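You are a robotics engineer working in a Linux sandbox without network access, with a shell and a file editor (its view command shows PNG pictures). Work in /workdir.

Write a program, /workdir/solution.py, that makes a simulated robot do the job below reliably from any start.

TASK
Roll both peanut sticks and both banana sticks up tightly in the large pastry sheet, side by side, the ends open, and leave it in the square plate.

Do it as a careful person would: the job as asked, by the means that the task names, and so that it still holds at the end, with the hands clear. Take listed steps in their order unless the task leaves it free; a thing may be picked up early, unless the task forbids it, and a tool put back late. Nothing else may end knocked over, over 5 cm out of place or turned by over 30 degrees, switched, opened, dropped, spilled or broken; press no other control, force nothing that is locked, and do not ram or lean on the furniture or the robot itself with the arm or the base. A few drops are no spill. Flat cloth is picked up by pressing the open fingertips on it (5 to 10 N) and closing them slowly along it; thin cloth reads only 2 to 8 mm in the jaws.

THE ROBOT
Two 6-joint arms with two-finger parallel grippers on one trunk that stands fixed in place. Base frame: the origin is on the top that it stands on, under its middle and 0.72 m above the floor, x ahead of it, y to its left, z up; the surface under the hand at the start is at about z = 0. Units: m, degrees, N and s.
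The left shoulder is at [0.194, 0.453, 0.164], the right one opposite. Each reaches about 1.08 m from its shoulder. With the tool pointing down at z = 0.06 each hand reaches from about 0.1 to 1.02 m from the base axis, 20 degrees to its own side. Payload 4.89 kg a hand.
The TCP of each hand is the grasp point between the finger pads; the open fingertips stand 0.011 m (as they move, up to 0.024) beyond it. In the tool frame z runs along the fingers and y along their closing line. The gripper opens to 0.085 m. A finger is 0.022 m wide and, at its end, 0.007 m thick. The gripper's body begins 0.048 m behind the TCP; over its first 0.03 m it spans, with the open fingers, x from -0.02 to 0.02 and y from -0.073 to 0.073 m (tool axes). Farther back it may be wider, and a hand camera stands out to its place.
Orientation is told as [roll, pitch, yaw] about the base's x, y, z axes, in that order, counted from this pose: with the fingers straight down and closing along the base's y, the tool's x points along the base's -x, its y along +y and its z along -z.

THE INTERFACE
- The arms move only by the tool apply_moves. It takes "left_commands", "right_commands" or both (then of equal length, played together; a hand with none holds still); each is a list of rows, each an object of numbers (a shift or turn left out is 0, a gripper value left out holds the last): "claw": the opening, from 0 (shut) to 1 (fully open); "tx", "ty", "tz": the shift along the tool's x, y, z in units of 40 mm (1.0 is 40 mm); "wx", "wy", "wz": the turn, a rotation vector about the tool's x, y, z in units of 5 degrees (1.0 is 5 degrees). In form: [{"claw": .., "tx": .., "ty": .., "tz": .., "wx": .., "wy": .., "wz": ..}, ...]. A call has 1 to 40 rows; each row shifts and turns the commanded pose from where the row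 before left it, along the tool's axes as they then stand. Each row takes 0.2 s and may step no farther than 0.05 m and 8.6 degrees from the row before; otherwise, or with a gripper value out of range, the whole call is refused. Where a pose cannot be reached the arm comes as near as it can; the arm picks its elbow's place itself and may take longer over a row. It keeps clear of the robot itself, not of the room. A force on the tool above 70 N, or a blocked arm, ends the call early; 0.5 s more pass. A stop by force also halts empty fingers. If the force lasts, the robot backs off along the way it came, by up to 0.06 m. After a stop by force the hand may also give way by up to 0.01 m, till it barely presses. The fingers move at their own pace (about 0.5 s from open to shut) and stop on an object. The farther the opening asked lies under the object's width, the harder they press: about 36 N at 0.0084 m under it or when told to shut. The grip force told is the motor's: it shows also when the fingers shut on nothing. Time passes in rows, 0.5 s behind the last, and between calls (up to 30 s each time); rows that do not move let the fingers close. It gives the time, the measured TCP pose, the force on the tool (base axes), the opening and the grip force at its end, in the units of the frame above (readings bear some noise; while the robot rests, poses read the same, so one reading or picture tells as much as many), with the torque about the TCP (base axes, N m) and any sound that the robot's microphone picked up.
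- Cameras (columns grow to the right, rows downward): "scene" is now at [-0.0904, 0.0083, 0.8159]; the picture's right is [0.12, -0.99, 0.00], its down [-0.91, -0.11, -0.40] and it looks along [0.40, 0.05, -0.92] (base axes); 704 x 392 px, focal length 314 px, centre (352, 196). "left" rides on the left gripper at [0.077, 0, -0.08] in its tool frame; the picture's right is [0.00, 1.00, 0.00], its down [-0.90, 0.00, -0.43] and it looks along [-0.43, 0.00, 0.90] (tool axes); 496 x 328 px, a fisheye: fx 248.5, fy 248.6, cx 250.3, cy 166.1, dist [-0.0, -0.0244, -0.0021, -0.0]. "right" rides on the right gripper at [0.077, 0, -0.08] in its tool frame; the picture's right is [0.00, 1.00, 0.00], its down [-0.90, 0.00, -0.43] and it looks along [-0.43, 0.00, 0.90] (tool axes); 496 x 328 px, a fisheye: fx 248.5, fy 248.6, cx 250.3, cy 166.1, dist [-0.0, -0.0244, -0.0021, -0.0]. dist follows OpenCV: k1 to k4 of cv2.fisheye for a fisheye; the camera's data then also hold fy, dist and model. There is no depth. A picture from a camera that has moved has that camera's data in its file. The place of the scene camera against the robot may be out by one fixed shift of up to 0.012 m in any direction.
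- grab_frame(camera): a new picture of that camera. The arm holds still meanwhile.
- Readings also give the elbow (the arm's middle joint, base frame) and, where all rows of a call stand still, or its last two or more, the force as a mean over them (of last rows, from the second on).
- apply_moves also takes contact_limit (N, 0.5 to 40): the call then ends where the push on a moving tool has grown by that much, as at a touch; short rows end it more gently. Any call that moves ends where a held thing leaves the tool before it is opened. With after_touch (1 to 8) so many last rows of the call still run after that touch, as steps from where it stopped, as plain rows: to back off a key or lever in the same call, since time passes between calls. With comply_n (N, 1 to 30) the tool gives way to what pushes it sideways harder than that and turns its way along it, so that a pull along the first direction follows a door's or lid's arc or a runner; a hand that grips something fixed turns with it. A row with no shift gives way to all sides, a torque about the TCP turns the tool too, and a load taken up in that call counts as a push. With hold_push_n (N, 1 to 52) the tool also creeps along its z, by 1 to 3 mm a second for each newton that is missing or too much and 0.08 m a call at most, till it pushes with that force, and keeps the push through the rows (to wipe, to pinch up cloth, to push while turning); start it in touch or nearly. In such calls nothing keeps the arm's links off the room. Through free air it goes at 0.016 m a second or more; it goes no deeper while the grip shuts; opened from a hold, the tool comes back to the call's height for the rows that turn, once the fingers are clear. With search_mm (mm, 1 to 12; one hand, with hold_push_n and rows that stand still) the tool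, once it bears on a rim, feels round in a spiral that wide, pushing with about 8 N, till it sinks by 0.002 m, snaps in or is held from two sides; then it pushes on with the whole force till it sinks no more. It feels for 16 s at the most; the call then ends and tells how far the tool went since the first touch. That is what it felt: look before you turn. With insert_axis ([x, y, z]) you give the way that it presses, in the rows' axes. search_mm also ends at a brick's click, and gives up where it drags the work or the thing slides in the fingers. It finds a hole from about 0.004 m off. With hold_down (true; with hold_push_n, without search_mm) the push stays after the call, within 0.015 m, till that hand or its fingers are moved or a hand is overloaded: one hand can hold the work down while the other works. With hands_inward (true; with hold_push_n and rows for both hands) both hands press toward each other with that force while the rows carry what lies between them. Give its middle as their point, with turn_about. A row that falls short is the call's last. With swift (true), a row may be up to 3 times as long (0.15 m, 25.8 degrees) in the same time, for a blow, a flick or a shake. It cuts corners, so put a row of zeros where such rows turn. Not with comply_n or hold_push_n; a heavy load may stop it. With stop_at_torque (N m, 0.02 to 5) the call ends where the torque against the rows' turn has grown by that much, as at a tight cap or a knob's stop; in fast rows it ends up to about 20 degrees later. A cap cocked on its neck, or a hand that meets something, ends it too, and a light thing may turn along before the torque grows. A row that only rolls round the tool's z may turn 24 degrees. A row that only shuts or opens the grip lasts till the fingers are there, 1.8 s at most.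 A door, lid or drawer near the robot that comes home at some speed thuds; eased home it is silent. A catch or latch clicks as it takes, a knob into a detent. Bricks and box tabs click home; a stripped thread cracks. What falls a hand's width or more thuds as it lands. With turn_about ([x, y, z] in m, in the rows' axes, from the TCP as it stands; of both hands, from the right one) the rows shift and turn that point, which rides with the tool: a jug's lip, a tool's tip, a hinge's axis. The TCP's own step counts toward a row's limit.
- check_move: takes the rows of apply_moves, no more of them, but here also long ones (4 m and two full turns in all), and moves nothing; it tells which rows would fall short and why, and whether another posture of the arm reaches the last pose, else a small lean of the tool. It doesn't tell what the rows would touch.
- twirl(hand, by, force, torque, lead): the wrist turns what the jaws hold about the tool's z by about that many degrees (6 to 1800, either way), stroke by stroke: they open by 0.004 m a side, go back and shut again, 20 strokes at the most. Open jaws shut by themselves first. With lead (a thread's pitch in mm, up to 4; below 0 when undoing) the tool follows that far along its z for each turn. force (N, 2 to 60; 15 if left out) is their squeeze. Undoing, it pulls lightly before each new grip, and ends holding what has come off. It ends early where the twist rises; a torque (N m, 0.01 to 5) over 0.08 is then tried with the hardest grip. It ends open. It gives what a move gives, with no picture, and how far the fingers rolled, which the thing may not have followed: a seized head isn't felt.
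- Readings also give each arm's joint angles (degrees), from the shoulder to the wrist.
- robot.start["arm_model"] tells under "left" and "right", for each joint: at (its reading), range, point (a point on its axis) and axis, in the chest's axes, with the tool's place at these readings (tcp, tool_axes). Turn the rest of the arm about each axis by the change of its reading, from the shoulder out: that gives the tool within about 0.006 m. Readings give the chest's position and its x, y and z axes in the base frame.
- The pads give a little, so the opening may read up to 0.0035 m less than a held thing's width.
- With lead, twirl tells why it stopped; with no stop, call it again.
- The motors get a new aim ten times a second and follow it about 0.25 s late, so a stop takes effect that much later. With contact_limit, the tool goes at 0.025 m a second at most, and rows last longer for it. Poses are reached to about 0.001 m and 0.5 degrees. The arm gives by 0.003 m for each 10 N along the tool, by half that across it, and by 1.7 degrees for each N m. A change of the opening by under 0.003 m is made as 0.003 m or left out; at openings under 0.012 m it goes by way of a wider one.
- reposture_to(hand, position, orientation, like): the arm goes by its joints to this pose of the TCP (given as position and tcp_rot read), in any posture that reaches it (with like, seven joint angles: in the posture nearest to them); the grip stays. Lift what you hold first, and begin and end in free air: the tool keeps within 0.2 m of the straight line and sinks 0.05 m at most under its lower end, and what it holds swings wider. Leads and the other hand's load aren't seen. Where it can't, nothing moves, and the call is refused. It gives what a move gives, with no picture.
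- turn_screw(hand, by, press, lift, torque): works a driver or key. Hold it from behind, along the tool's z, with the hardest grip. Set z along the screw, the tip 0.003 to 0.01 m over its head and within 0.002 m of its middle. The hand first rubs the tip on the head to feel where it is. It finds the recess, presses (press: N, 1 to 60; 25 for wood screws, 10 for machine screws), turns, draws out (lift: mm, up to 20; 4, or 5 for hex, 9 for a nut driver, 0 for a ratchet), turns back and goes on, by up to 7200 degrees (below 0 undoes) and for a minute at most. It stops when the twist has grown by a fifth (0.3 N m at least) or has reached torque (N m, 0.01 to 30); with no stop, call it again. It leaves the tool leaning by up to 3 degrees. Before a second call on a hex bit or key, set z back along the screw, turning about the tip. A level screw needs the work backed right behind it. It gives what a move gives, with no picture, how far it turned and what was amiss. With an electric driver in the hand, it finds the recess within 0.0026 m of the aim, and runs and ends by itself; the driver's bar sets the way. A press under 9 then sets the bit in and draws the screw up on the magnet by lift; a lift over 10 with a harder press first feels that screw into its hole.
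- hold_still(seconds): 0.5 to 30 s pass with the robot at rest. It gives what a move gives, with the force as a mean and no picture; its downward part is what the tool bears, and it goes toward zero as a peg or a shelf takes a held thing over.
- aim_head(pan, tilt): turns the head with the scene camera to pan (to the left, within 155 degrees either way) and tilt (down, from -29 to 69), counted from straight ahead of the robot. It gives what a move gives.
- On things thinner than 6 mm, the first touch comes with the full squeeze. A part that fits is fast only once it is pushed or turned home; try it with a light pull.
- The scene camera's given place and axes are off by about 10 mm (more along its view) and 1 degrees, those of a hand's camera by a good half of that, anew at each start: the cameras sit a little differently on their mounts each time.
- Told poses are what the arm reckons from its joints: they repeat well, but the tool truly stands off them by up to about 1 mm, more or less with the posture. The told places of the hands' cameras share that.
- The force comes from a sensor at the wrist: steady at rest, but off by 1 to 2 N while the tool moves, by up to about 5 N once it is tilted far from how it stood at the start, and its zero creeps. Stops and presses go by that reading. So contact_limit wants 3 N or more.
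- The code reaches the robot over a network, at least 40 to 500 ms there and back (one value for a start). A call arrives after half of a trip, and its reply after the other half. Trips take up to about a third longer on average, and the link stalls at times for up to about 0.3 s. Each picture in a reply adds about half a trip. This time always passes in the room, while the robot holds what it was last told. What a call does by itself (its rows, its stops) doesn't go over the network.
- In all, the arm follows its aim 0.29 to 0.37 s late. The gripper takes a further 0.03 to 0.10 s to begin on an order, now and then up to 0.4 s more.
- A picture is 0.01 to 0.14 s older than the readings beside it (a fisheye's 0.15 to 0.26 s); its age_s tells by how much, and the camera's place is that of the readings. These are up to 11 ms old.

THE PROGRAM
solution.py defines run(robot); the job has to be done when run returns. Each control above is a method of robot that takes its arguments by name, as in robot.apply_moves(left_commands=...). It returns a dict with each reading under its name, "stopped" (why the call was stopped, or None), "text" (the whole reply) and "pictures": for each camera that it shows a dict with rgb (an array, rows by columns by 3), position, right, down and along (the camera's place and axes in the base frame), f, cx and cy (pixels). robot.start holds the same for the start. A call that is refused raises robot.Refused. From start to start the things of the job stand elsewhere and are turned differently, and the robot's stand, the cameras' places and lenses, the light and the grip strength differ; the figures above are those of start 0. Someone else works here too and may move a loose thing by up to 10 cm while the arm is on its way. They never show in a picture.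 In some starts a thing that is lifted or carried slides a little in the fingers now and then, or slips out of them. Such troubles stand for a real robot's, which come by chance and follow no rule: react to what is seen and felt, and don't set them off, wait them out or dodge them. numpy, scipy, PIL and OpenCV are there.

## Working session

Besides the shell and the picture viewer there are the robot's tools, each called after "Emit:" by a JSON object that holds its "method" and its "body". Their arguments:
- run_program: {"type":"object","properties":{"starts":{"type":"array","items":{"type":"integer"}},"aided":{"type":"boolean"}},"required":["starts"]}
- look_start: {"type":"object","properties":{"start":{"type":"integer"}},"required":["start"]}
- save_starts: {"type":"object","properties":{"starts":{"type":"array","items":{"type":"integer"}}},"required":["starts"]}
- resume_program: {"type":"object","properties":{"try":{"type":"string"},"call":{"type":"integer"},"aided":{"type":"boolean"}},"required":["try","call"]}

Start 0 reads:
time_s: 0.0
left_position: [0.139, 0.6583, 0.2401]
left_tcp_rot: [0.0, 0.0, 0.0]
left_contact_force: [0.0, 0.0, 0.0]
left_torque: [0.0, 0.0, 0.0]
left_width: 0.0851
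left_finger_force: 0.1
left_joint angles: [-103.9, -41.2, 0.0, 131.4, 90.3, 90.0, -104.0]
left_elbow: [0.134, 0.1499, 0.4841]
right_position: [0.473, 0.0375, 0.2709]
right_tcp_rot: [0.0, 0.0, 0.0]
right_contact_force: [0.0, 0.0, 0.0]
right_torque: [0.0, 0.0, 0.0]
right_width: 0.0851
right_finger_force: 0.0
right_joint angles: [35.4, 15.6, 0.0, 83.2, 98.8, 90.0, 35.4]
right_elbow: [0.1488, -0.3479, 0.5732]
chest position: [0.0, 0.0, 0.1639]
chest axes: [[1.0, 0.0, 0.0], [0.0, 1.0, 0.0], [0.0, 0.0, 1.0]]
head pan, tilt: [6.8, 66.2]
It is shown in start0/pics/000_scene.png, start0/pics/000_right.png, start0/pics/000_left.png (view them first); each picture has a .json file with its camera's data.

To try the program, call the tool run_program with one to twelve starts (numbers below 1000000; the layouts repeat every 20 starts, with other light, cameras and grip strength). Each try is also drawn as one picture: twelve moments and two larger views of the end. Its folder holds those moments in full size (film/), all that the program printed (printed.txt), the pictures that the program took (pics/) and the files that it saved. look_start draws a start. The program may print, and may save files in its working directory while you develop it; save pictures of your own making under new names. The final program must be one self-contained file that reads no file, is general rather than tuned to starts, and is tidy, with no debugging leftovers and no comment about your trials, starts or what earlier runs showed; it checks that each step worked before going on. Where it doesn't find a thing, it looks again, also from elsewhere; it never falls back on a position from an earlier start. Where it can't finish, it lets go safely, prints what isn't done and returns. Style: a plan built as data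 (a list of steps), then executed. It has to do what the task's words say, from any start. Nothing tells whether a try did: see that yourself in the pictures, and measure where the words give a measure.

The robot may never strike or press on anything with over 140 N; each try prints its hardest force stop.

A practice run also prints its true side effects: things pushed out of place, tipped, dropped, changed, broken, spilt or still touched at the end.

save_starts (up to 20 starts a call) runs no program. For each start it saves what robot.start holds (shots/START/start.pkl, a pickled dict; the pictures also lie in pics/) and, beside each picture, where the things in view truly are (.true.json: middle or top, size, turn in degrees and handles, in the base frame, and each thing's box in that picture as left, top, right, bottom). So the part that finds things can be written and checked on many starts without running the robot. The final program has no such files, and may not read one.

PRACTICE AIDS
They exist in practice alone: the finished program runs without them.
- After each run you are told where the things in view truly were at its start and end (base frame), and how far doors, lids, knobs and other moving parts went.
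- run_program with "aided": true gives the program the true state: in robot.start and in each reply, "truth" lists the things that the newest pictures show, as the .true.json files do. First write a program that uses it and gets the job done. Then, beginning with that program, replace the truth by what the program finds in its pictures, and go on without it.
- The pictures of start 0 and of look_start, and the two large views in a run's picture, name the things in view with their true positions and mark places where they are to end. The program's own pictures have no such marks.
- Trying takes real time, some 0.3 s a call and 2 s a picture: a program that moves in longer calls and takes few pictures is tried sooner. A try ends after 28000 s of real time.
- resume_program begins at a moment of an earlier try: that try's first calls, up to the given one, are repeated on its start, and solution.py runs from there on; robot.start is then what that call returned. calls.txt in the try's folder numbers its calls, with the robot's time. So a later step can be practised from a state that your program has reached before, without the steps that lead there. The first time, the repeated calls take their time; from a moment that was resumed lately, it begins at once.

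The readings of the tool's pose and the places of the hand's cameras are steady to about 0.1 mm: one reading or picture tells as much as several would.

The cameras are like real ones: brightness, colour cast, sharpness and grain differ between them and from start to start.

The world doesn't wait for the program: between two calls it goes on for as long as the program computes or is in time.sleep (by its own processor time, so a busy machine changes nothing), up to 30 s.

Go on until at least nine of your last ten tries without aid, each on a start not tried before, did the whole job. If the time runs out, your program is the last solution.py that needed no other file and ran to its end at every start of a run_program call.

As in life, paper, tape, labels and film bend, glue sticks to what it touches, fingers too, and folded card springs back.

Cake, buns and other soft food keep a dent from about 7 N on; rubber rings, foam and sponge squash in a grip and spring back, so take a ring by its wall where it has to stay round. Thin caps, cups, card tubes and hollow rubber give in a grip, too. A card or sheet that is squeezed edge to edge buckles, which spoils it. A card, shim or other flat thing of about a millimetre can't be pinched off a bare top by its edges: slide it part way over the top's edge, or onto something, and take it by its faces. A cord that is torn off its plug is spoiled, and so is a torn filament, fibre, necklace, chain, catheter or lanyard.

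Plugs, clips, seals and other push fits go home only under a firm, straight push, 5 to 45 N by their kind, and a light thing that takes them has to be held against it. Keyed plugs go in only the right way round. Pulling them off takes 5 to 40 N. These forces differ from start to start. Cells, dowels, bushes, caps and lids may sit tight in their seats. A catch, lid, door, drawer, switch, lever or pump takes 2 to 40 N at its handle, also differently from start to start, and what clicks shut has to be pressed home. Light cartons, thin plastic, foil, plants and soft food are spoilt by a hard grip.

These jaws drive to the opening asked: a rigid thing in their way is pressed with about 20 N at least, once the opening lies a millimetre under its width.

```bash
cd /workdir && ls -laR . | head -50 && cat start0/pics/*.json; nproc; free -g; python3 -c "import numpy, scipy, cv2, PIL; print(numpy.__version__, scipy.__version__, cv2.__version__, PIL.__version__)"; python3 --version
```

```text
.:
total 16
drwxr-xr-x  4 agent agent 4096 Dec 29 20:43 .
drwxr-xr-x 22 root  root  4096 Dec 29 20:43 ..
drwxr-xr-x  2 agent agent 4096 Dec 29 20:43 pics
drwxr-xr-x  3 agent agent 4096 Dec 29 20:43 start0

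./pics:
total 8
drwxr-xr-x 2 agent agent 4096 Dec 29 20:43 .
drwxr-xr-x 4 agent agent 4096 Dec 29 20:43 ..

./start0:
total 12
drwxr-xr-x 3 agent agent 4096 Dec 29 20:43 .
drwxr-xr-x 4 agent agent 4096 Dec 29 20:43 ..
drwxr-xr-x 2 agent agent 4096 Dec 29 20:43 pics

./start0/pics:
total 900
drwxr-xr-x 2 agent agent   4096 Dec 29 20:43 .
drwxr-xr-x 3 agent agent   4096 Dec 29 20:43 ..
-rw-r--r-- 1 agent agent    265 Jan  1  1970 000_left.json
-rw-r--r-- 1 agent agent 196313 Jan  1  1970 000_left.png
-rw-r--r-- 1 agent agent    260 Jan  1  1970 000_right.json
-rw-r--r-- 1 agent agent 262303 Jan  1  1970 000_right.png
-rw-r--r-- 1 agent agent    197 Jan  1  1970 000_scene.json
-rw-r--r-- 1 agent agent 437909 Jan  1  1970 000_scene.png
{"position": [0.0626, 0.6583, 0.3194], "right": [-0.0003, 1.0, 0.0], "down": [0.9025, 0.0003, 0.4305], "along": [0.4305, 0.0001, -0.9025], "f": 248.5, "cx": 250.3, "cy": 166.1, "fy": 248.6, "dist": [-0.0, -0.0244, -0.0021, -0.0], "model": "fisheye", "age_s": 0.215}{"position": [0.3963, 0.0372, 0.3509], "right": [-0.0, 1.0, 0.0001], "down": [0.9028, 0.0, 0.4299], "along": [0.43, 0.0001, -0.9028], "f": 248.5, "cx": 250.3, "cy": 166.1, "fy": 248.6, "dist": [-0.0, -0.0244, -0.0021, -0.0], "model": "fisheye", "age_s": 0.237}{"position": [-0.0904, 0.0083, 0.8159], "right": [0.1181, -0.993, 0.0], "down": [-0.9087, -0.108, -0.4031], "along": [0.4003, 0.0476, -0.9151], "f": 313.7, "cx": 352.0, "cy": 196.0, "age_s": 0.049}2
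               total        used        free      shared  buff/cache   available
Mem:               3           0           3           0           0           3
Swap:              0           0           0
2.3.5 1.16.1 4.12.0 12.3.0
Python 3.13.15
```

View /workdir/start0/pics/000_scene.png

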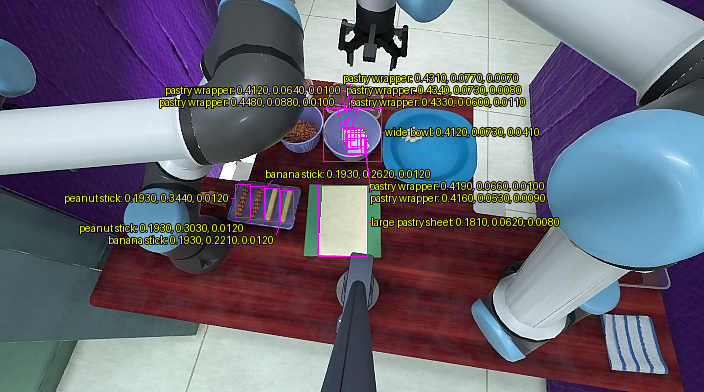

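View /workdir/start0/pics/000_right.png

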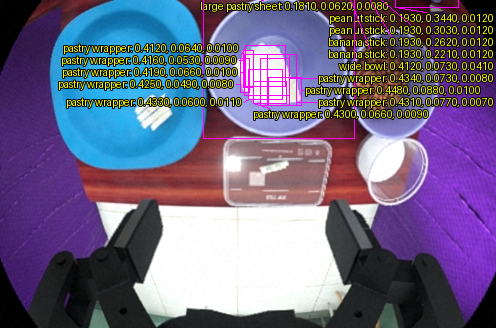

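View /workdir/start0/pics/000_left.png

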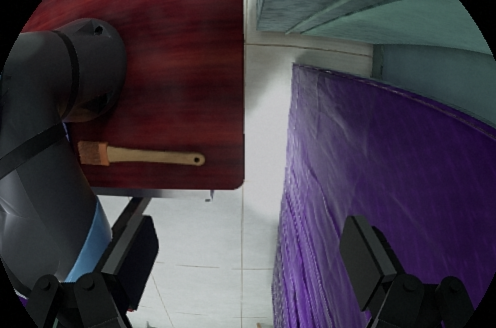

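Emit:
{"method": "save_starts", "body": {"starts": [0,1,2,3,4,5,6,7,8,9,10,11,12,13,14,15,16,17,18,19]}}

```text
shots/0: start.pkl, pics/000_scene.true.json, pics/000_right.true.json, pics/000_left.true.json
shots/1: start.pkl, pics/000_scene.true.json, pics/000_right.true.json, pics/000_left.true.json
shots/2: start.pkl, pics/000_scene.true.json, pics/000_right.true.json, pics/000_left.true.json
shots/3: start.pkl, pics/000_scene.true.json, pics/000_right.true.json, pics/000_left.true.json
shots/4: start.pkl, pics/000_scene.true.json, pics/000_right.true.json, pics/000_left.true.json
shots/5: start.pkl, pics/000_scene.true.json, pics/000_right.true.json, pics/000_left.true.json
shots/6: start.pkl, pics/000_scene.true.json, pics/000_right.true.json, pics/000_left.true.json
shots/7: start.pkl, pics/000_scene.true.json, pics/000_right.true.json, pics/000_left.true.json
shots/8: start.pkl, pics/000_scene.true.json, pics/000_right.true.json, pics/000_left.true.json
shots/9: start.pkl, pics/000_scene.true.json, pics/000_right.true.json, pics/000_left.true.json
shots/10: start.pkl, pics/000_scene.true.json, pics/000_right.true.json, pics/000_left.true.json
shots/11: start.pkl, pics/000_scene.true.json, pics/000_right.true.json, pics/000_left.true.json
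shots/12: start.pkl, pics/000_scene.true.json, pics/000_right.true.json, pics/000_left.true.json
shots/13: start.pkl, pics/000_scene.true.json, pics/000_right.true.json, pics/000_left.true.json
shots/14: start.pkl, pics/000_scene.true.json, pics/000_right.true.json, pics/000_left.true.json
shots/15: start.pkl, pics/000_scene.true.json, pics/000_right.true.json, pics/000_left.true.json
shots/16: start.pkl, pics/000_scene.true.json, pics/000_right.true.json, pics/000_left.true.json
shots/17: start.pkl, pics/000_scene.true.json, pics/000_right.true.json, pics/000_left.true.json
shots/18: start.pkl, pics/000_scene.true.json, pics/000_right.true.json, pics/000_left.true.json
shots/19: start.pkl, pics/000_scene.true.json, pics/000_right.true.json, pics/000_left.true.json
```

```bash
cd /workdir && ls -R shots/0; cat shots/0/pics/000_scene.true.json; echo; python3 -c "
import pickle
s=pickle.load(open('shots/0/start.pkl','rb'))
for k,v in s.items():
    if k=='pictures':
        for c,p in v.items(): print(c,{a:(b if a!='rgb' else b.shape) for a,b in p.items()})
    else: print(k,':',v)
"
```

```text
shots/0:
pics
start.pkl

shots/0/pics:
000_left.json
000_left.png
000_left.true.json
000_right.json
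000_right.png
000_right.true.json
000_scene.json
000_scene.png
000_scene.true.json
{"time_s": 0.0, "things": [{"name": "plate", "top": [0.43, -0.151, 0.004], "size": [0.137, 0.137], "yaw": 90.0}, {"name": "large pastry sheet", "centre": [0.181, 0.062, 0.008], "corners": [[0.075, 0.112, 0.008], [0.091, -0.012, 0.008], [0.287, 0.012, 0.008], [0.272, 0.136, 0.008]], "top_z": 0.008, "own_corners": [[0.075, 0.112, 0.008], [0.091, -0.012, 0.008], [0.287, 0.012, 0.008], [0.272, 0.136, 0.008]], "lies_open": 1.0, "box": [318, 185, 367, 256]}, {"name": "peanut stick", "centre": [0.193, 0.344, 0.012], "size": [0.095, 0.016, 0.016], "yaw": 0.0, "tilt": 0, "foot_top_z": [0.004, 0.02], "box": [235, 184, 250, 217]}, {"name": "peanut stick", "centre": [0.193, 0.303, 0.012], "size": [0.095, 0.016, 0.016], "yaw": 0.0, "tilt": 0, "foot_top_z": [0.004, 0.02], "box": [250, 186, 264, 219]}, {"name": "banana stick", "centre": [0.193, 0.262, 0.012], "size": [0.095, 0.016, 0.016], "yaw": 0.0, "tilt": 0, "foot_top_z": [0.004, 0.02], "box": [265, 188, 279, 221]}, {"name": "banana stick", "centre": [0.193, 0.221, 0.012], "size": [0.095, 0.016, 0.016], "yaw": 0.0, "tilt": 0, "foot_top_z": [0.004, 0.02], "box": [280, 190, 293, 223]}, {"name": "wide bowl", "centre": [0.412, 0.073, 0.041], "size": [0.158, 0.158, 0.082], "yaw": 90.0, "tilt": 0, "foot_top_z": [0.0, 0.082], "box": [323, 108, 381, 161]}, {"name": "pastry wrapper", "centre": [0.433, 0.06, 0.011], "corners": [[0.405, 0.077, 0.008], [0.416, 0.039, 0.01], [0.46, 0.041, 0.022], [0.446, 0.085, 0.009]], "top_z": 0.022, "own_corners": [[0.46, 0.041, 0.022], [0.446, 0.085, 0.009], [0.405, 0.077, 0.008], [0.416, 0.039, 0.01]], "lies_open": 1.0, "box": [350, 131, 365, 146]}, {"name": "pastry wrapper", "centre": [0.448, 0.088, 0.01], "corners": [[0.431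, 0.107, 0.004], [0.431, 0.062, 0.004], [0.467, 0.068, 0.02], [0.458, 0.111, 0.027]], "top_z": 0.027, "own_corners": [[0.467, 0.068, 0.02], [0.458, 0.111, 0.027], [0.431, 0.107, 0.004], [0.431, 0.062, 0.004]], "lies_open": 0.93, "box": [341, 128, 354, 140]}, {"name": "pastry wrapper", "centre": [0.43, 0.066, 0.009], "corners": [[0.398, 0.084, 0.006], [0.412, 0.042, 0.008], [0.464, 0.048, 0.023], [0.443, 0.091, 0.008]], "top_z": 0.023, "own_corners": [[0.464, 0.048, 0.023], [0.443, 0.091, 0.008], [0.398, 0.084, 0.006], [0.412, 0.042, 0.008]], "lies_open": 1.0}, {"name": "pastry wrapper", "centre": [0.434, 0.073, 0.008], "corners": [[0.402, 0.088, 0.006], [0.414, 0.049, 0.008], [0.467, 0.057, 0.022], [0.449, 0.096, 0.011]], "top_z": 0.022, "own_corners": [[0.467, 0.057, 0.022], [0.449, 0.096, 0.011], [0.402, 0.088, 0.006], [0.414, 0.049, 0.008]], "lies_open": 1.0, "box": [346, 128, 360, 148]}, {"name": "pastry wrapper", "centre": [0.419, 0.066, 0.01], "corners": [[0.385, 0.071, 0.006], [0.407, 0.034, 0.01], [0.455, 0.062, 0.014], [0.427, 0.097, 0.006]], "top_z": 0.014, "own_corners": [[0.455, 0.062, 0.014], [0.427, 0.097, 0.006], [0.385, 0.071, 0.006], [0.407, 0.034, 0.01]], "lies_open": 1.0, "box": [345, 133, 365, 153]}, {"name": "pastry wrapper", "centre": [0.425, 0.049, 0.008], "corners": [[0.395, 0.065, 0.005], [0.404, 0.028, 0.01], [0.449, 0.033, 0.019], [0.451, 0.071, 0.006]], "top_z": 0.019, "own_corners": [[0.449, 0.033, 0.019], [0.451, 0.071, 0.006], [0.395, 0.065, 0.005], [0.404, 0.028, 0.01]], "lies_open": 1.0}, {"name": "pastry wrapper", "centre": [0.416, 0.053, 0.009], "corners": [[0.389, 0.069, 0.005], [0.393, 0.031, 0.01], [0.444, 0.036, 0.015], [0.437, 0.075, 0.008]], "top_z": 0.015, "own_corners": [[0.444, 0.036, 0.015], [0.437, 0.075, 0.008], [0.389, 0.069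, 0.005], [0.393, 0.031, 0.01]], "lies_open": 1.0, "box": [361, 137, 366, 153]}, {"name": "pastry wrapper", "centre": [0.412, 0.064, 0.01], "corners": [[0.384, 0.075, 0.006], [0.403, 0.034, 0.01], [0.441, 0.054, 0.012], [0.425, 0.09, 0.008]], "top_z": 0.013, "own_corners": [[0.441, 0.054, 0.012], [0.425, 0.09, 0.008], [0.386, 0.077, 0.006], [0.403, 0.034, 0.01]], "lies_open": 1.0, "box": [347, 138, 364, 154]}, {"name": "pastry wrapper", "centre": [0.431, 0.077, 0.007], "corners": [[0.395, 0.085, 0.005], [0.413, 0.05, 0.008], [0.466, 0.066, 0.02], [0.445, 0.106, 0.012]], "top_z": 0.02, "own_corners": [[0.466, 0.066, 0.02], [0.445, 0.106, 0.012], [0.395, 0.085, 0.005], [0.413, 0.05, 0.008]], "lies_open": 1.0, "box": [343, 129, 357, 149]}]}
stopped : None
text : time_s: 0.0
left_position: [0.139, 0.6583, 0.2401]
left_tcp_rot: [0.0, 0.0, 0.0]
left_contact_force: [0.0, 0.0, 0.0]
left_torque: [0.0, 0.0, 0.0]
left_width: 0.0851
left_finger_force: 0.1
left_joint angles: [-103.9, -41.2, 0.0, 131.4, 90.3, 90.0, -104.0]
left_elbow: [0.134, 0.1499, 0.4841]
right_position: [0.473, 0.0375, 0.2709]
right_tcp_rot: [0.0, 0.0, 0.0]
right_contact_force: [0.0, 0.0, 0.0]
right_torque: [0.0, 0.0, 0.0]
right_width: 0.0851
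right_finger_force: 0.0
right_joint angles: [35.4, 15.6, 0.0, 83.2, 98.8, 90.0, 35.4]
right_elbow: [0.1488, -0.3479, 0.5732]
chest position: [0.0, 0.0, 0.1639]
chest axes: [[1.0, 0.0, 0.0], [0.0, 1.0, 0.0], [0.0, 0.0, 1.0]]
head pan, tilt: [6.8, 66.2]
time_s : 0.0
left_position : [0.139, 0.6583, 0.2401]
left_tcp_rot : [0.0, 0.0, 0.0]
left_contact_force : [0.0, 0.0, 0.0]
left_torque : [0.0, 0.0, 0.0]
left_width : 0.0851
left_finger_force : 0.1
left_joint angles : [-103.9, -41.2, 0.0, 131.4, 90.3, 90.0, -104.0]
left_elbow : [0.134, 0.1499, 0.4841]
right_position : [0.473, 0.0375, 0.2709]
right_tcp_rot : [0.0, 0.0, 0.0]
right_contact_force : [0.0, 0.0, 0.0]
right_torque : [0.0, 0.0, 0.0]
right_width : 0.0851
right_finger_force : 0.0
right_joint angles : [35.4, 15.6, 0.0, 83.2, 98.8, 90.0, 35.4]
right_elbow : [0.1488, -0.3479, 0.5732]
chest position : [0.0, 0.0, 0.1639]
chest axes : [[1.0, 0.0, 0.0], [0.0, 1.0, 0.0], [0.0, 0.0, 1.0]]
head pan, tilt : [6.8, 66.2]
scene {'position': array([-0.0904,  0.0083,  0.8159]), 'right': array([ 0.1181, -0.993 ,  0.    ]), 'down': array([-0.9087, -0.108 , -0.4031]), 'along': array([ 0.4003,  0.0476, -0.9151]), 'f': 313.7, 'cx': 352.0, 'cy': 196.0, 'age_s': 0.049, 'rgb': (392, 704, 3)}
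right {'position': array([0.3963, 0.0372, 0.3509]), 'right': array([-0.e+00,  1.e+00,  1.e-04]), 'down': array([0.9028, 0.    , 0.4299]), 'along': array([ 4.300e-01,  1.000e-04, -9.028e-01]), 'f': 248.5, 'cx': 250.3, 'cy': 166.1, 'fy': 248.6, 'dist': array([-0.    , -0.0244, -0.0021, -0.    ]), 'model': 'fisheye', 'age_s': 0.237, 'rgb': (328, 496, 3)}
left {'position': array([0.0626, 0.6583, 0.3194]), 'right': array([-3.e-04,  1.e+00,  0.e+00]), 'down': array([9.025e-01, 3.000e-04, 4.305e-01]), 'along': array([ 4.305e-01,  1.000e-04, -9.025e-01]), 'f': 248.5, 'cx': 250.3, 'cy': 166.1, 'fy': 248.6, 'dist': array([-0.    , -0.0244, -0.0021, -0.    ]), 'model': 'fisheye', 'age_s': 0.215, 'rgb': (328, 496, 3)}
arm_model : {'left': {'at': [-103.95, -41.2, 0.0, 131.45, 90.26, 89.96, -103.96], 'range': [[-170.0, 170.0], [-95.0, 112.0], [0.0, 0.0], [2.0, 164.0], [-66.0, 273.0], [-170.0, 170.0], [-175.0, 175.0]], 'point': [[0.06, 0.42, 0.0], [0.1939, 0.4533, 0.0], [0.1939, 0.4533, 0.0], [0.1343, 0.15, 0.3198], [0.0398, 0.5305, 0.3181], [0.163, 0.5611, 0.3181], [0.139, 0.6582, 0.2181]], 'axis': [[0.0, 0.0, -1.0], [-0.9705, -0.241, 0.0], [0.0, 0.0, 0.0], [-0.9705, -0.241, 0.0], [0.9705, 0.241, 0.0], [-0.241, 0.9705, 0.0002], [-0.0006, -0.0004, 1.0]], 'slides': [False, False, False, False, False, False, False], 'tcp': [0.1391, 0.6582, 0.0761], 'tool_axes': [[-1.0, 0.0003, -0.0006], [0.0003, 1.0, 0.0004], [0.0006, 0.0004, -1.0]]}, 'right': {'at': [35.36, 15.6, 0.0, 83.23, 98.83, 90.0, 35.39], 'range': [[-170.0, 170.0], [-95.0, 112.0], [0.0, 0.0], [2.0, 164.0], [-66.0, 273.0], [-170.0, 170.0], [-175.0, 175.0]], 'point': [[0.06, -0.42, 0.0], [-0.0199, -0.3075, 0.0], [-0.0199, -0.3075, 0.0], [0.1491, -0.3482, 0.4094], [0.465, -0.124, 0.3492], [0.3915, -0.0204, 0.3492], [0.4731, 0.0375,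 0.2492]], 'axis': [[0.0, 0.0, 1.0], [-0.5787, 0.8155, 0.0], [0.0, 0.0, 0.0], [-0.5787, 0.8155, 0.0], [0.5787, -0.8155, 0.0], [-0.8155, -0.5787, 0.0001], [-0.0001, 0.0, -1.0]], 'slides': [False, False, False, False, False, False, False], 'tcp': [0.4731, 0.0375, 0.1072], 'tool_axes': [[-1.0, 0.0005, 0.0001], [0.0005, 1.0, 0.0], [-0.0001, 0.0, -1.0]]}}
```

```bash
cd /workdir && mkdir -p view && python3 -c "
import pickle, numpy as np
from PIL import Image
for g in range(0,20,4):
    ims=[]
    for i in range(g,g+4):
        s=pickle.load(open(f'shots/{i}/start.pkl','rb'))
        ims.append(s['pictures']['scene']['rgb'])
    Image.fromarray(np.vstack([np.hstack(ims[:2]),np.hstack(ims[2:])])).save(f'view/g{g}.png')
s=pickle.load(open('shots/0/start.pkl','rb'))
Image.fromarray(s['pictures']['scene']['rgb'][60:300,170:510]).resize((1360,960),Image.LANCZOS).save('view/z0.png')
"
```

```text
(no output)
```

View /workdir/view/z0.png

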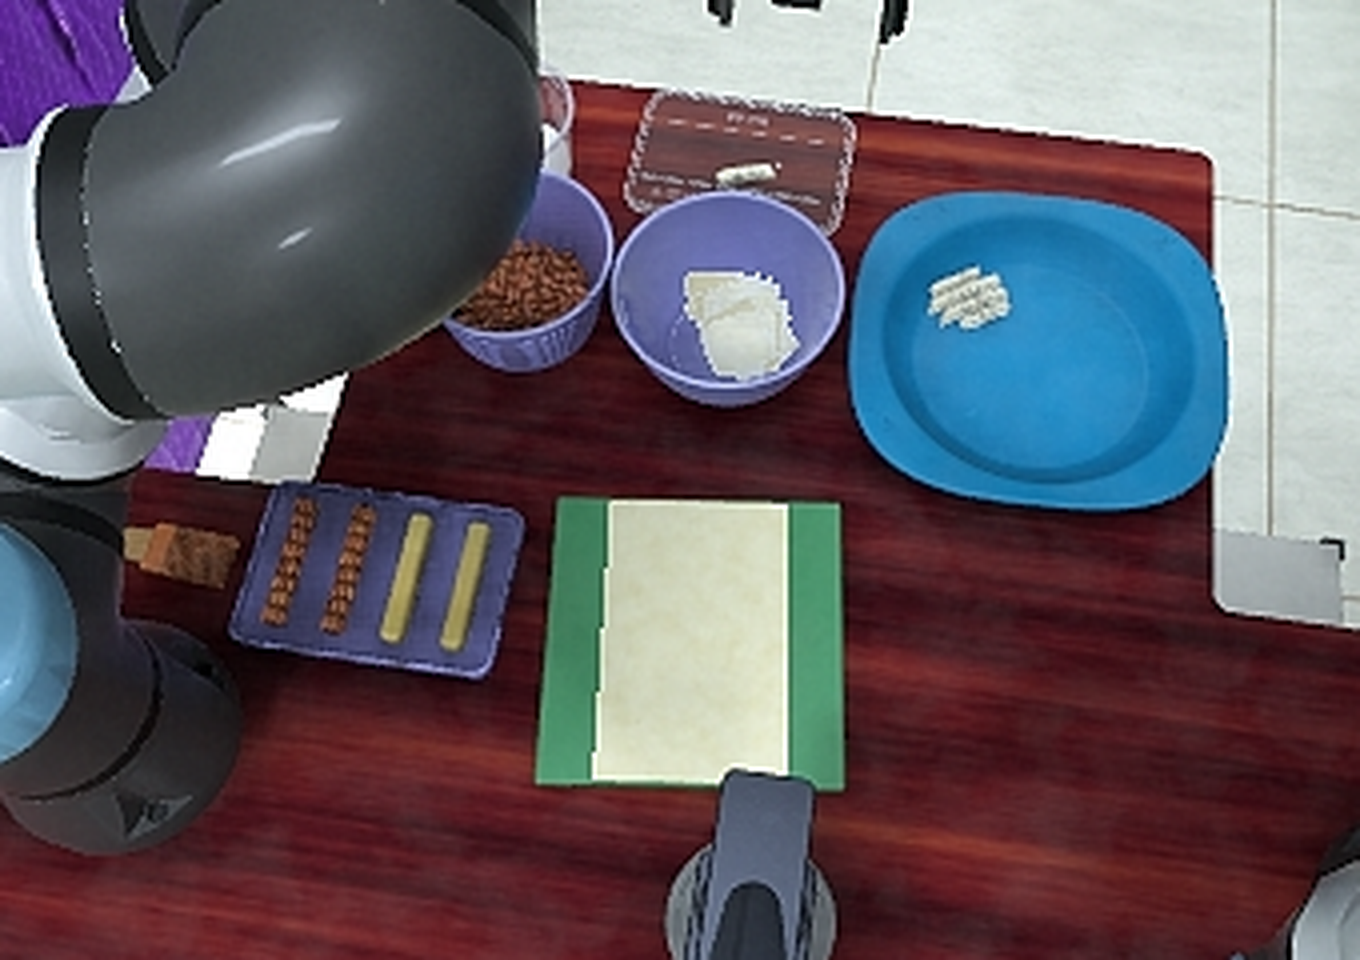

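View /workdir/view/g0.png

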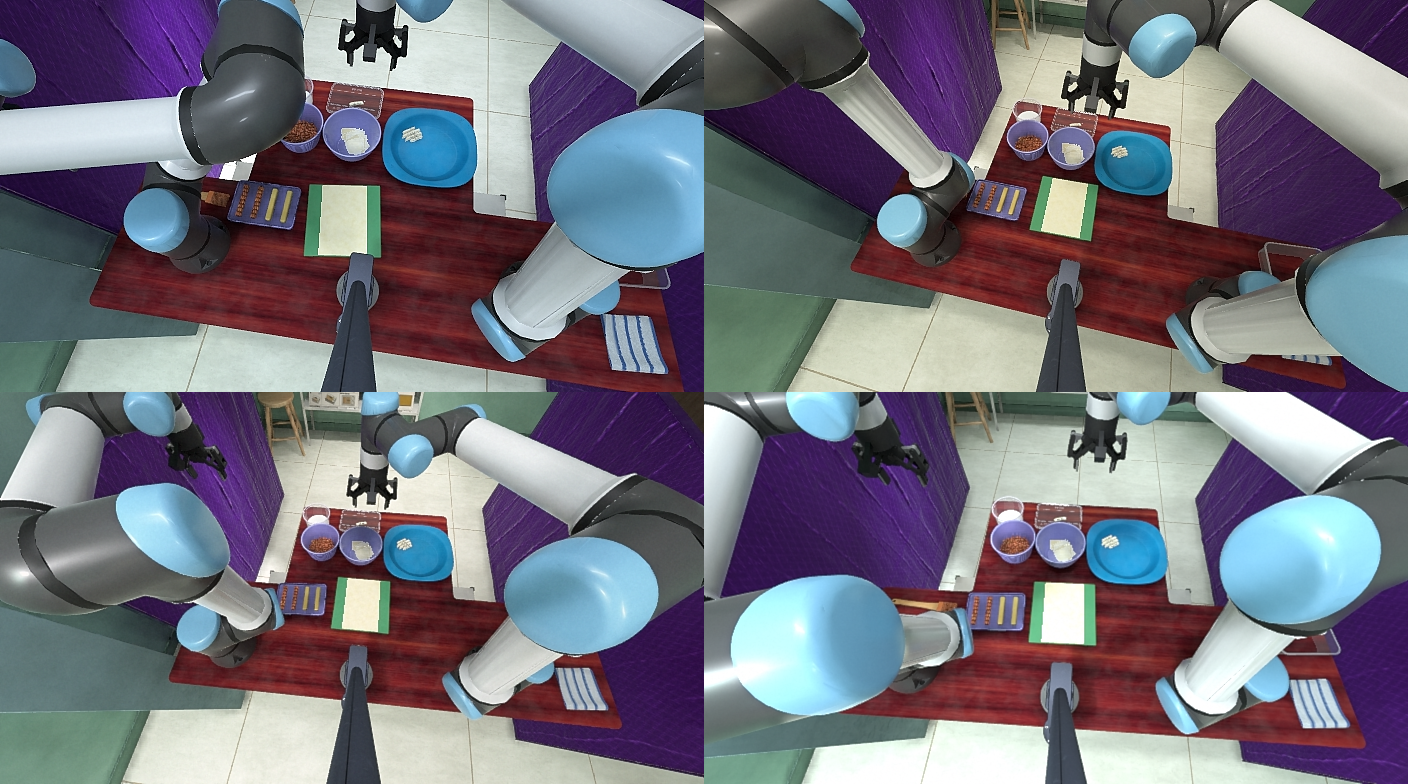

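View /workdir/view/g4.png

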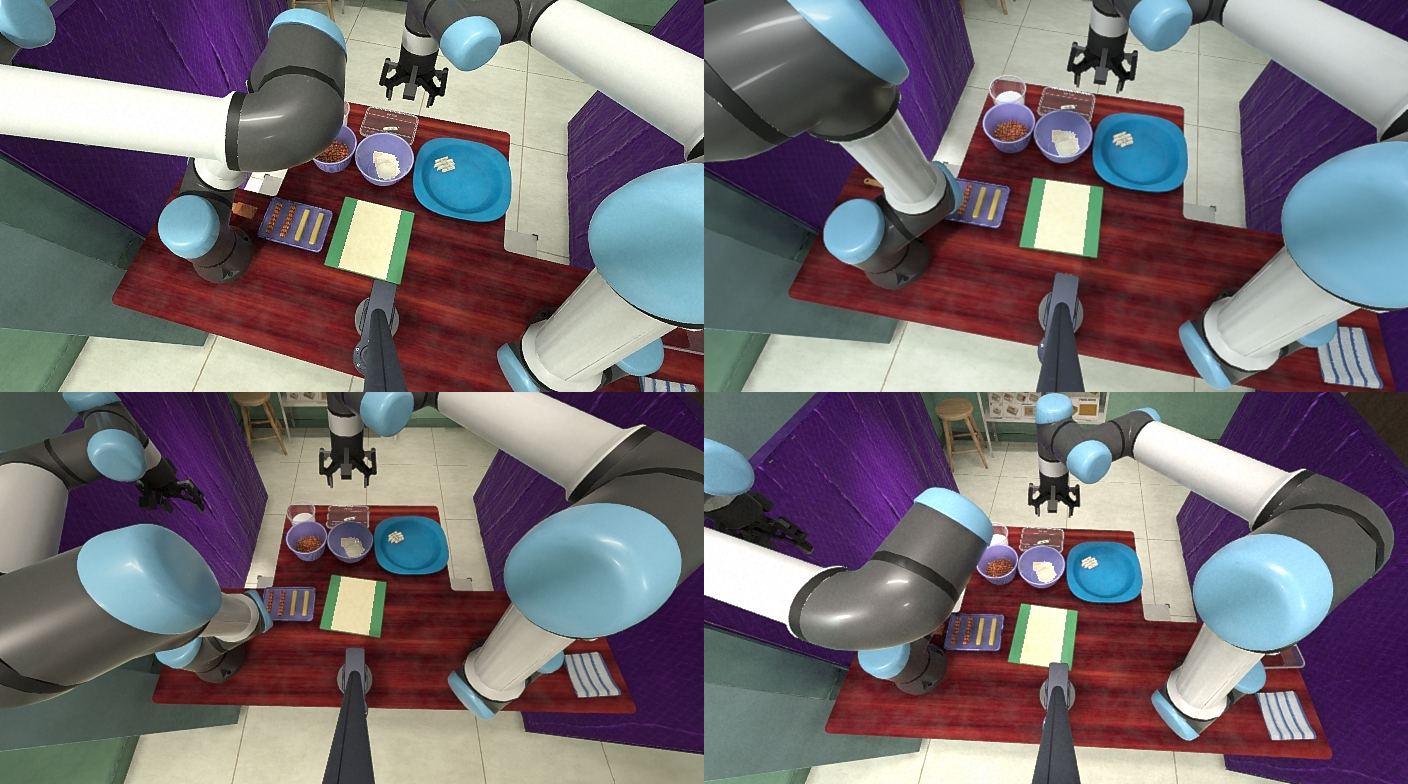

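```bash
cd /workdir && python3 -c "
import json,pickle,numpy as np
for i in range(20):
    s=pickle.load(open(f'shots/{i}/start.pkl','rb'))
    print('---',i,s['left_position'],s['right_position'],s['left_tcp_rot'],s['right_tcp_rot'],s['head pan, tilt'],s['pictures']['scene']['position'],s['pictures']['scene']['f'])
    seen=set()
    for c in ('scene','left','right'):
      t=json.load(open(f'shots/{i}/pics/000_{c}.true.json'))['things']
      for x in t:
        if x['name']=='pastry wrapper': continue
        k=(x['name'],str(x.get('centre',x.get('top'))))
        if k in seen: continue
        seen.add(k)
        if 'corners' in x:
            c=np.array(x['corners']); e=[np.linalg.norm(c[j]-c[(j+1)%4]) for j in range(4)]
            j=int(np.argmax(e)); d=c[(j+1)%4]-c[j]
            print('  ',x['name'],x['centre'],np.round(e,3),round((np.degrees(np.arctan2(d[1],d[0]))+90)%180-90,1))
        else: print('  ',x['name'],x.get('centre',x.get('top')),x['size'],x['yaw'])
"
```

```text
--- 0 [0.139, 0.6583, 0.2401] [0.473, 0.0375, 0.2709] [0.0, 0.0, 0.0] [0.0, 0.0, 0.0] [6.8, 66.2] [-0.0904  0.0083  0.8159] 313.7
   plate [0.43, -0.151, 0.004] [0.137, 0.137] 90.0
   large pastry sheet [0.181, 0.062, 0.008] [0.125 0.197 0.125 0.198] 6.9
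   peanut stick [0.193, 0.344, 0.012] [0.095, 0.016, 0.016] 0.0
   peanut stick [0.193, 0.303, 0.012] [0.095, 0.016, 0.016] 0.0
   banana stick [0.193, 0.262, 0.012] [0.095, 0.016, 0.016] 0.0
   banana stick [0.193, 0.221, 0.012] [0.095, 0.016, 0.016] 0.0
   wide bowl [0.412, 0.073, 0.041] [0.158, 0.158, 0.082] 90.0
--- 1 [0.3466, 0.9155, 0.214] [0.3874, 0.0237, 0.3264] [0.0, 0.0, 0.0] [-0.1, 0.0, 0.0] [12.4, 63.8] [-0.0877  0.0159  0.8189] 258.9
   plate [0.48, -0.151, 0.004] [0.137, 0.137] 90.0
   large pastry sheet [0.267, 0.051, 0.008] [0.125 0.198 0.125 0.198] 1.4
   peanut stick [0.243, 0.344, 0.012] [0.095, 0.016, 0.016] 0.0
   peanut stick [0.243, 0.303, 0.012] [0.095, 0.016, 0.016] 0.0
   banana stick [0.243, 0.262, 0.012] [0.095, 0.016, 0.016] 0.0
   banana stick [0.243, 0.221, 0.012] [0.095, 0.016, 0.016] 0.0
   wide bowl [0.462, 0.073, 0.041] [0.158, 0.158, 0.082] 90.0
--- 2 [0.4987, 0.4989, 0.3117] [0.4747, 0.0004, 0.2654] [0.0, 0.0, 0.0] [0.0, 0.0, 0.0] [5.1, 63.7] [-0.0859  0.0067  0.8191] 243.4
   plate [0.48, -0.201, 0.004] [0.137, 0.137] 90.0
   large pastry sheet [0.248, 0.0, 0.008] [0.125 0.198 0.125 0.198] 0.0
   peanut stick [0.244, 0.286, 0.012] [0.095, 0.016, 0.016] 3.0
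   peanut stick [0.246, 0.245, 0.012] [0.095, 0.016, 0.016] 3.0
   banana stick [0.248, 0.204, 0.012] [0.095, 0.016, 0.016] 3.0
   banana stick [0.251, 0.163, 0.012] [0.095, 0.016, 0.016] 3.0
   wide bowl [0.462, 0.023, 0.041] [0.158, 0.158, 0.082] 90.0
--- 3 [0.4388, 0.4059, 0.3279] [0.558, -0.0576, 0.2942] [0.0, -0.1, 0.1] [0.0, 0.0, 0.0] [4.9, 63.1] [-0.0851  0.0064  0.8198] 275.7
   plate [0.48, -0.201, 0.004] [0.137, 0.137] 90.0
   large pastry sheet [0.25, 0.001, 0.008] [0.125 0.198 0.125 0.198] 0.9
   peanut stick [0.235, 0.275, 0.012] [0.095, 0.016, 0.016] 3.0
   peanut stick [0.237, 0.234, 0.012] [0.095, 0.016, 0.016] 3.0
   banana stick [0.24, 0.193, 0.012] [0.095, 0.016, 0.016] 3.0
   banana stick [0.242, 0.152, 0.012] [0.095, 0.016, 0.016] 3.0
   wide bowl [0.462, 0.023, 0.041] [0.158, 0.158, 0.082] 90.0
   peanut roll [0.538, -0.141, 0.011] [0.048, 0.01, 0.01] 126.0
   peanut roll [0.53, -0.147, 0.009] [0.065, 0.011, 0.01] 123.0
   peanut roll [0.521, -0.154, 0.009] [0.059, 0.011, 0.011] 123.0
   peanut roll [0.619, 0.031, 0.009] [0.046, 0.012, 0.011] 106.0
--- 4 [0.1407, 0.6591, 0.333] [0.473, 0.039, 0.2485] [0.0, 0.0, 0.0] [0.0, 0.0, 0.1] [15.4, 63.2] [-0.0876  0.0199  0.8198] 323.2
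   plate [0.43, -0.151, 0.004] [0.137, 0.137] 90.0
   large pastry sheet [0.199, 0.058, 0.008] [0.125 0.198 0.125 0.198] -0.9
   peanut stick [0.187, 0.328, 0.012] [0.095, 0.016, 0.016] 0.0
   peanut stick [0.186, 0.287, 0.012] [0.095, 0.016, 0.016] 0.0
   banana stick [0.186, 0.246, 0.012] [0.095, 0.016, 0.016] 0.0
   banana stick [0.186, 0.205, 0.012] [0.095, 0.016, 0.016] 0.0
   wide bowl [0.412, 0.073, 0.041] [0.158, 0.158, 0.082] 90.0
--- 5 [0.4315, 0.6645, 0.2616] [0.4749, 0.0014, 0.2609] [0.0, 0.0, 0.0] [0.0, 0.0, 0.0] [9.6, 64.2] [-0.0876  0.0122  0.8184] 326.1
   plate [0.48, -0.151, 0.004] [0.137, 0.137] 90.0
   large pastry sheet [0.249, 0.034, 0.008] [0.125 0.198 0.125 0.198] 1.7
   peanut stick [0.243, 0.344, 0.012] [0.095, 0.016, 0.016] 0.0
   peanut stick [0.243, 0.303, 0.012] [0.095, 0.016, 0.016] 0.0
   banana stick [0.243, 0.262, 0.012] [0.095, 0.016, 0.016] 0.0
   banana stick [0.243, 0.221, 0.012] [0.095, 0.016, 0.016] 0.0
   wide bowl [0.462, 0.073, 0.041] [0.158, 0.158, 0.082] 90.0
--- 6 [0.4279, 0.4919, 0.2625] [0.4738, 0.0235, 0.3127] [0.0, 0.0, -0.1] [0.0, 0.0, 0.0] [0.5, 63.5] [-8.540e-02  6.000e-04  8.193e-01] 248.3
   plate [0.48, -0.201, 0.004] [0.137, 0.137] 90.0
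   large pastry sheet [0.244, 0.005, 0.008] [0.198 0.125 0.198 0.125] -8.1
   peanut stick [0.243, 0.294, 0.012] [0.095, 0.016, 0.016] 0.0
   peanut stick [0.243, 0.253, 0.012] [0.095, 0.016, 0.016] 0.0
   banana stick [0.243, 0.212, 0.012] [0.095, 0.016, 0.016] 0.0
   banana stick [0.243, 0.171, 0.012] [0.095, 0.016, 0.016] 0.0
   wide bowl [0.462, 0.023, 0.041] [0.158, 0.158, 0.082] 90.0
--- 7 [0.26, 0.6509, 0.3347] [0.4738, 0.0307, 0.2647] [-0.1, 0.0, 0.0] [0.0, 0.0, -0.1] [2.9, 61.0] [-0.0815  0.0039  0.8226] 261.3
   plate [0.43, -0.151, 0.004] [0.137, 0.137] 90.0
   large pastry sheet [0.184, 0.05, 0.008] [0.198 0.125 0.198 0.126] -5.8
   peanut stick [0.183, 0.342, 0.012] [0.095, 0.016, 0.016] 1.0
   peanut stick [0.184, 0.301, 0.012] [0.095, 0.016, 0.016] 1.0
   banana stick [0.185, 0.26, 0.012] [0.095, 0.016, 0.016] 1.0
   banana stick [0.186, 0.219, 0.012] [0.095, 0.016, 0.016] 1.0
   wide bowl [0.412, 0.073, 0.041] [0.158, 0.158, 0.082] 90.0
--- 8 [0.3547, 0.9162, 0.234] [0.4746, 0.0018, 0.336] [0.0, 0.0, 0.0] [0.0, 0.0, 0.0] [2.0, 63.2] [-0.085   0.0026  0.8197] 249.0
   plate [0.48, -0.151, 0.004] [0.137, 0.137] 90.0
   large pastry sheet [0.246, 0.063, 0.008] [0.198 0.125 0.197 0.125] -3.5
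   peanut stick [0.243, 0.344, 0.012] [0.095, 0.016, 0.016] 0.0
   peanut stick [0.243, 0.303, 0.012] [0.095, 0.016, 0.016] 0.0
   banana stick [0.243, 0.262, 0.012] [0.095, 0.016, 0.016] 0.0
   banana stick [0.243, 0.221, 0.012] [0.095, 0.016, 0.016] 0.0
   wide bowl [0.462, 0.073, 0.041] [0.158, 0.158, 0.082] 90.0
--- 9 [0.5164, 0.5498, 0.3207] [0.4736, 0.0354, 0.2611] [0.0, 0.0, 0.0] [0.0, 0.0, -0.1] [-22.7, 56.1] [-0.0807 -0.0331  0.8297] 240.8
   plate [0.48, -0.201, 0.004] [0.137, 0.137] 90.0
   large pastry sheet [0.235, -0.003, 0.008] [0.125 0.198 0.125 0.198] 0.6
   peanut stick [0.237, 0.283, 0.012] [0.095, 0.016, 0.016] 4.0
   peanut stick [0.24, 0.243, 0.012] [0.095, 0.016, 0.016] 4.0
   banana stick [0.243, 0.202, 0.012] [0.095, 0.016, 0.016] 4.0
   banana stick [0.246, 0.161, 0.012] [0.095, 0.016, 0.016] 4.0
   wide bowl [0.462, 0.023, 0.041] [0.158, 0.158, 0.082] 90.0
--- 10 [0.4322, 0.57, 0.3106] [0.4744, 0.0129, 0.2537] [0.0, 0.0, 0.0] [0.0, 0.0, 0.0] [1.0, 62.8] [-0.0843  0.0013  0.8202] 314.1
   plate [0.48, -0.151, 0.004] [0.137, 0.137] 90.0
   large pastry sheet [0.25, 0.043, 0.008] [0.198 0.125 0.198 0.125] -12.2
   peanut stick [0.24, 0.333, 0.012] [0.095, 0.016, 0.016] 4.0
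   peanut stick [0.242, 0.292, 0.012] [0.095, 0.016, 0.016] 4.0
   banana stick [0.245, 0.251, 0.012] [0.095, 0.016, 0.016] 4.0
   banana stick [0.248, 0.21, 0.012] [0.095, 0.016, 0.016] 4.0
   wide bowl [0.462, 0.073, 0.041] [0.158, 0.158, 0.082] 90.0
--- 11 [0.3081, 0.7826, 0.4238] [0.4697, 0.0669, 0.2453] [0.0, 0.0, 0.0] [0.0, 0.0, 0.0] [6.8, 63.6] [-0.086   0.0088  0.8193] 266.4
   plate [0.48, -0.151, 0.004] [0.137, 0.137] 90.0
   large pastry sheet [0.243, 0.052, 0.008] [0.198 0.125 0.198 0.125] -2.0
   peanut stick [0.243, 0.344, 0.012] [0.095, 0.016, 0.016] 0.0
   peanut stick [0.243, 0.303, 0.012] [0.095, 0.016, 0.016] 0.0
   banana stick [0.243, 0.262, 0.012] [0.095, 0.016, 0.016] 0.0
   banana stick [0.243, 0.221, 0.012] [0.095, 0.016, 0.016] 0.0
   wide bowl [0.462, 0.073, 0.041] [0.158, 0.158, 0.082] 90.0
--- 12 [0.5529, 0.5882, 0.2447] [0.561, -0.0213, 0.237] [0.0, 0.0, 0.0] [0.1, 0.0, 0.0] [-2.2, 63.0] [-0.0847 -0.0029  0.82  ] 287.4
   plate [0.485, -0.203, 0.004] [0.137, 0.137] 90.0
   large pastry sheet [0.269, 0.002, 0.008] [0.125 0.198 0.125 0.198] -0.9
   peanut stick [0.243, 0.294, 0.012] [0.095, 0.016, 0.016] 0.0
   peanut stick [0.243, 0.253, 0.012] [0.095, 0.016, 0.016] 0.0
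   banana stick [0.243, 0.212, 0.012] [0.095, 0.016, 0.016] 0.0
   banana stick [0.243, 0.171, 0.012] [0.095, 0.016, 0.016] 0.0
   wide bowl [0.462, 0.023, 0.041] [0.158, 0.158, 0.082] 90.0
   peanut roll [0.619, 0.031, 0.009] [0.046, 0.012, 0.011] 106.0
--- 13 [0.4957, 0.4743, 0.2643] [0.4742, -0.021, 0.3398] [0.1, 0.0, 0.1] [0.0, 0.0, 0.0] [3.5, 65.5] [-0.0887  0.0044  0.8168] 273.2
   plate [0.43, -0.251, 0.004] [0.137, 0.137] 90.0
   large pastry sheet [0.221, -0.03, 0.008] [0.124 0.198 0.124 0.198] 0.0
   peanut stick [0.193, 0.244, 0.012] [0.095, 0.016, 0.016] 0.0
   peanut stick [0.193, 0.203, 0.012] [0.095, 0.016, 0.016] 0.0
   banana stick [0.193, 0.162, 0.012] [0.095, 0.016, 0.016] 0.0
   banana stick [0.193, 0.121, 0.012] [0.095, 0.016, 0.016] 0.0
   wide bowl [0.412, -0.027, 0.041] [0.158, 0.158, 0.082] 90.0
--- 14 [0.5126, 0.4049, 0.3012] [0.4746, -0.0111, 0.264] [0.0, 0.0, 0.0] [0.0, 0.0, 0.0] [-0.9, 65.5] [-0.0887 -0.0011  0.8169] 322.1
   plate [0.43, -0.251, 0.004] [0.137, 0.137] 90.0
   large pastry sheet [0.203, -0.035, 0.008] [0.125 0.198 0.125 0.198] -0.3
   peanut stick [0.193, 0.244, 0.012] [0.095, 0.016, 0.016] 0.0
   peanut stick [0.193, 0.203, 0.012] [0.095, 0.016, 0.016] 0.0
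   banana stick [0.193, 0.162, 0.012] [0.095, 0.016, 0.016] 0.0
   banana stick [0.193, 0.121, 0.012] [0.095, 0.016, 0.016] 0.0
   wide bowl [0.412, -0.027, 0.041] [0.158, 0.158, 0.082] 90.0
--- 15 [0.4586, 0.4569, 0.2481] [0.3864, 0.0414, 0.3255] [0.0, 0.0, 0.0] [0.1, -0.1, 0.0] [1.6, 63.5] [-0.0854  0.0021  0.8193] 320.4
   plate [0.48, -0.201, 0.004] [0.137, 0.137] 90.0
   large pastry sheet [0.235, -0.013, 0.008] [0.198 0.125 0.198 0.125] -16.7
   peanut stick [0.243, 0.294, 0.012] [0.095, 0.016, 0.016] 0.0
   peanut stick [0.243, 0.253, 0.012] [0.095, 0.016, 0.016] 0.0
   banana stick [0.243, 0.212, 0.012] [0.095, 0.016, 0.016] 0.0
   banana stick [0.243, 0.171, 0.012] [0.095, 0.016, 0.016] 0.0
   wide bowl [0.462, 0.023, 0.041] [0.158, 0.158, 0.082] 90.0
   peanut [0.43, 0.148, 0.023] [0.007, 0.007, 0.013] 103.0
   peanut [0.444, 0.139, 0.021] [0.007, 0.007, 0.011] -14.0
   pastry brush [0.245, 0.44, 0.006] [0.206, 0.036, 0.011] -94.0
   peanut [0.431, 0.158, 0.023] [0.007, 0.007, 0.013] 95.0
   peanut [0.463, 0.134, 0.02] [0.008, 0.008, 0.014] 14.0
   peanut [0.449, 0.153, 0.023] [0.008, 0.008, 0.015] -28.0
--- 16 [0.5458, 0.5732, 0.2692] [0.5608, 0.0058, 0.24] [0.0, 0.0, 0.0] [0.0, 0.0, 0.0] [4.0, 64.5] [-0.0871  0.0051  0.8181] 324.5
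   plate [0.48, -0.201, 0.004] [0.137, 0.137] 90.0
   large pastry sheet [0.256, 0.012, 0.008] [0.198 0.125 0.198 0.126] -5.8
   peanut stick [0.243, 0.294, 0.012] [0.095, 0.016, 0.016] 0.0
   peanut stick [0.243, 0.253, 0.012] [0.095, 0.016, 0.016] 0.0
   banana stick [0.243, 0.212, 0.012] [0.095, 0.016, 0.016] 0.0
   banana stick [0.243, 0.171, 0.012] [0.095, 0.016, 0.016] 0.0
   wide bowl [0.462, 0.023, 0.041] [0.158, 0.158, 0.082] 90.0
   peanut roll [0.619, 0.031, 0.009] [0.046, 0.012, 0.011] 106.0
--- 17 [0.5197, 0.5063, 0.2667] [0.4736, 0.0279, 0.2917] [0.0, 0.0, 0.0] [0.0, 0.0, 0.0] [-9.8, 63.8] [-0.0869 -0.0127  0.819 ] 264.3
   plate [0.48, -0.201, 0.004] [0.137, 0.137] 90.0
   large pastry sheet [0.249, 0.003, 0.008] [0.198 0.125 0.198 0.125] -2.3
   peanut stick [0.243, 0.294, 0.012] [0.095, 0.016, 0.016] 0.0
   peanut stick [0.243, 0.253, 0.012] [0.095, 0.016, 0.016] 0.0
   banana stick [0.243, 0.212, 0.012] [0.095, 0.016, 0.016] 0.0
   banana stick [0.243, 0.171, 0.012] [0.095, 0.016, 0.016] 0.0
   wide bowl [0.462, 0.023, 0.041] [0.158, 0.158, 0.082] 90.0
--- 18 [0.5063, 0.6308, 0.2943] [0.4739, -0.0241, 0.279] [0.1, 0.0, -0.1] [0.0, 0.0, 0.0] [7.6, 65.1] [-0.0886  0.0096  0.8173] 252.0
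   plate [0.488, -0.205, 0.004] [0.137, 0.137] 89.0
   large pastry sheet [0.235, -0.007, 0.008] [0.198 0.125 0.198 0.125] -5.8
   peanut stick [0.243, 0.294, 0.012] [0.095, 0.016, 0.016] 0.0
   peanut stick [0.243, 0.253, 0.012] [0.095, 0.016, 0.016] 0.0
   banana stick [0.243, 0.212, 0.012] [0.095, 0.016, 0.016] 0.0
   banana stick [0.243, 0.171, 0.012] [0.095, 0.016, 0.016] 0.0
   wide bowl [0.462, 0.023, 0.041] [0.158, 0.158, 0.082] 90.0
--- 19 [0.4883, 0.5046, 0.3181] [0.4746, -0.001, 0.3376] [0.0, 0.0, 0.0] [0.0, 0.0, 0.0] [9.2, 60.4] [-0.0815  0.0127  0.8235] 254.9
   plate [0.48, -0.201, 0.004] [0.137, 0.137] 90.0
   large pastry sheet [0.251, -0.006, 0.008] [0.125 0.197 0.125 0.198] 2.9
   peanut stick [0.243, 0.294, 0.012] [0.095, 0.016, 0.016] 0.0
   peanut stick [0.243, 0.253, 0.012] [0.095, 0.016, 0.016] 0.0
   banana stick [0.243, 0.212, 0.012] [0.095, 0.016, 0.016] 0.0
   banana stick [0.243, 0.171, 0.012] [0.095, 0.016, 0.016] 0.0
   wide bowl [0.462, 0.023, 0.041] [0.158, 0.158, 0.082] 90.0
```

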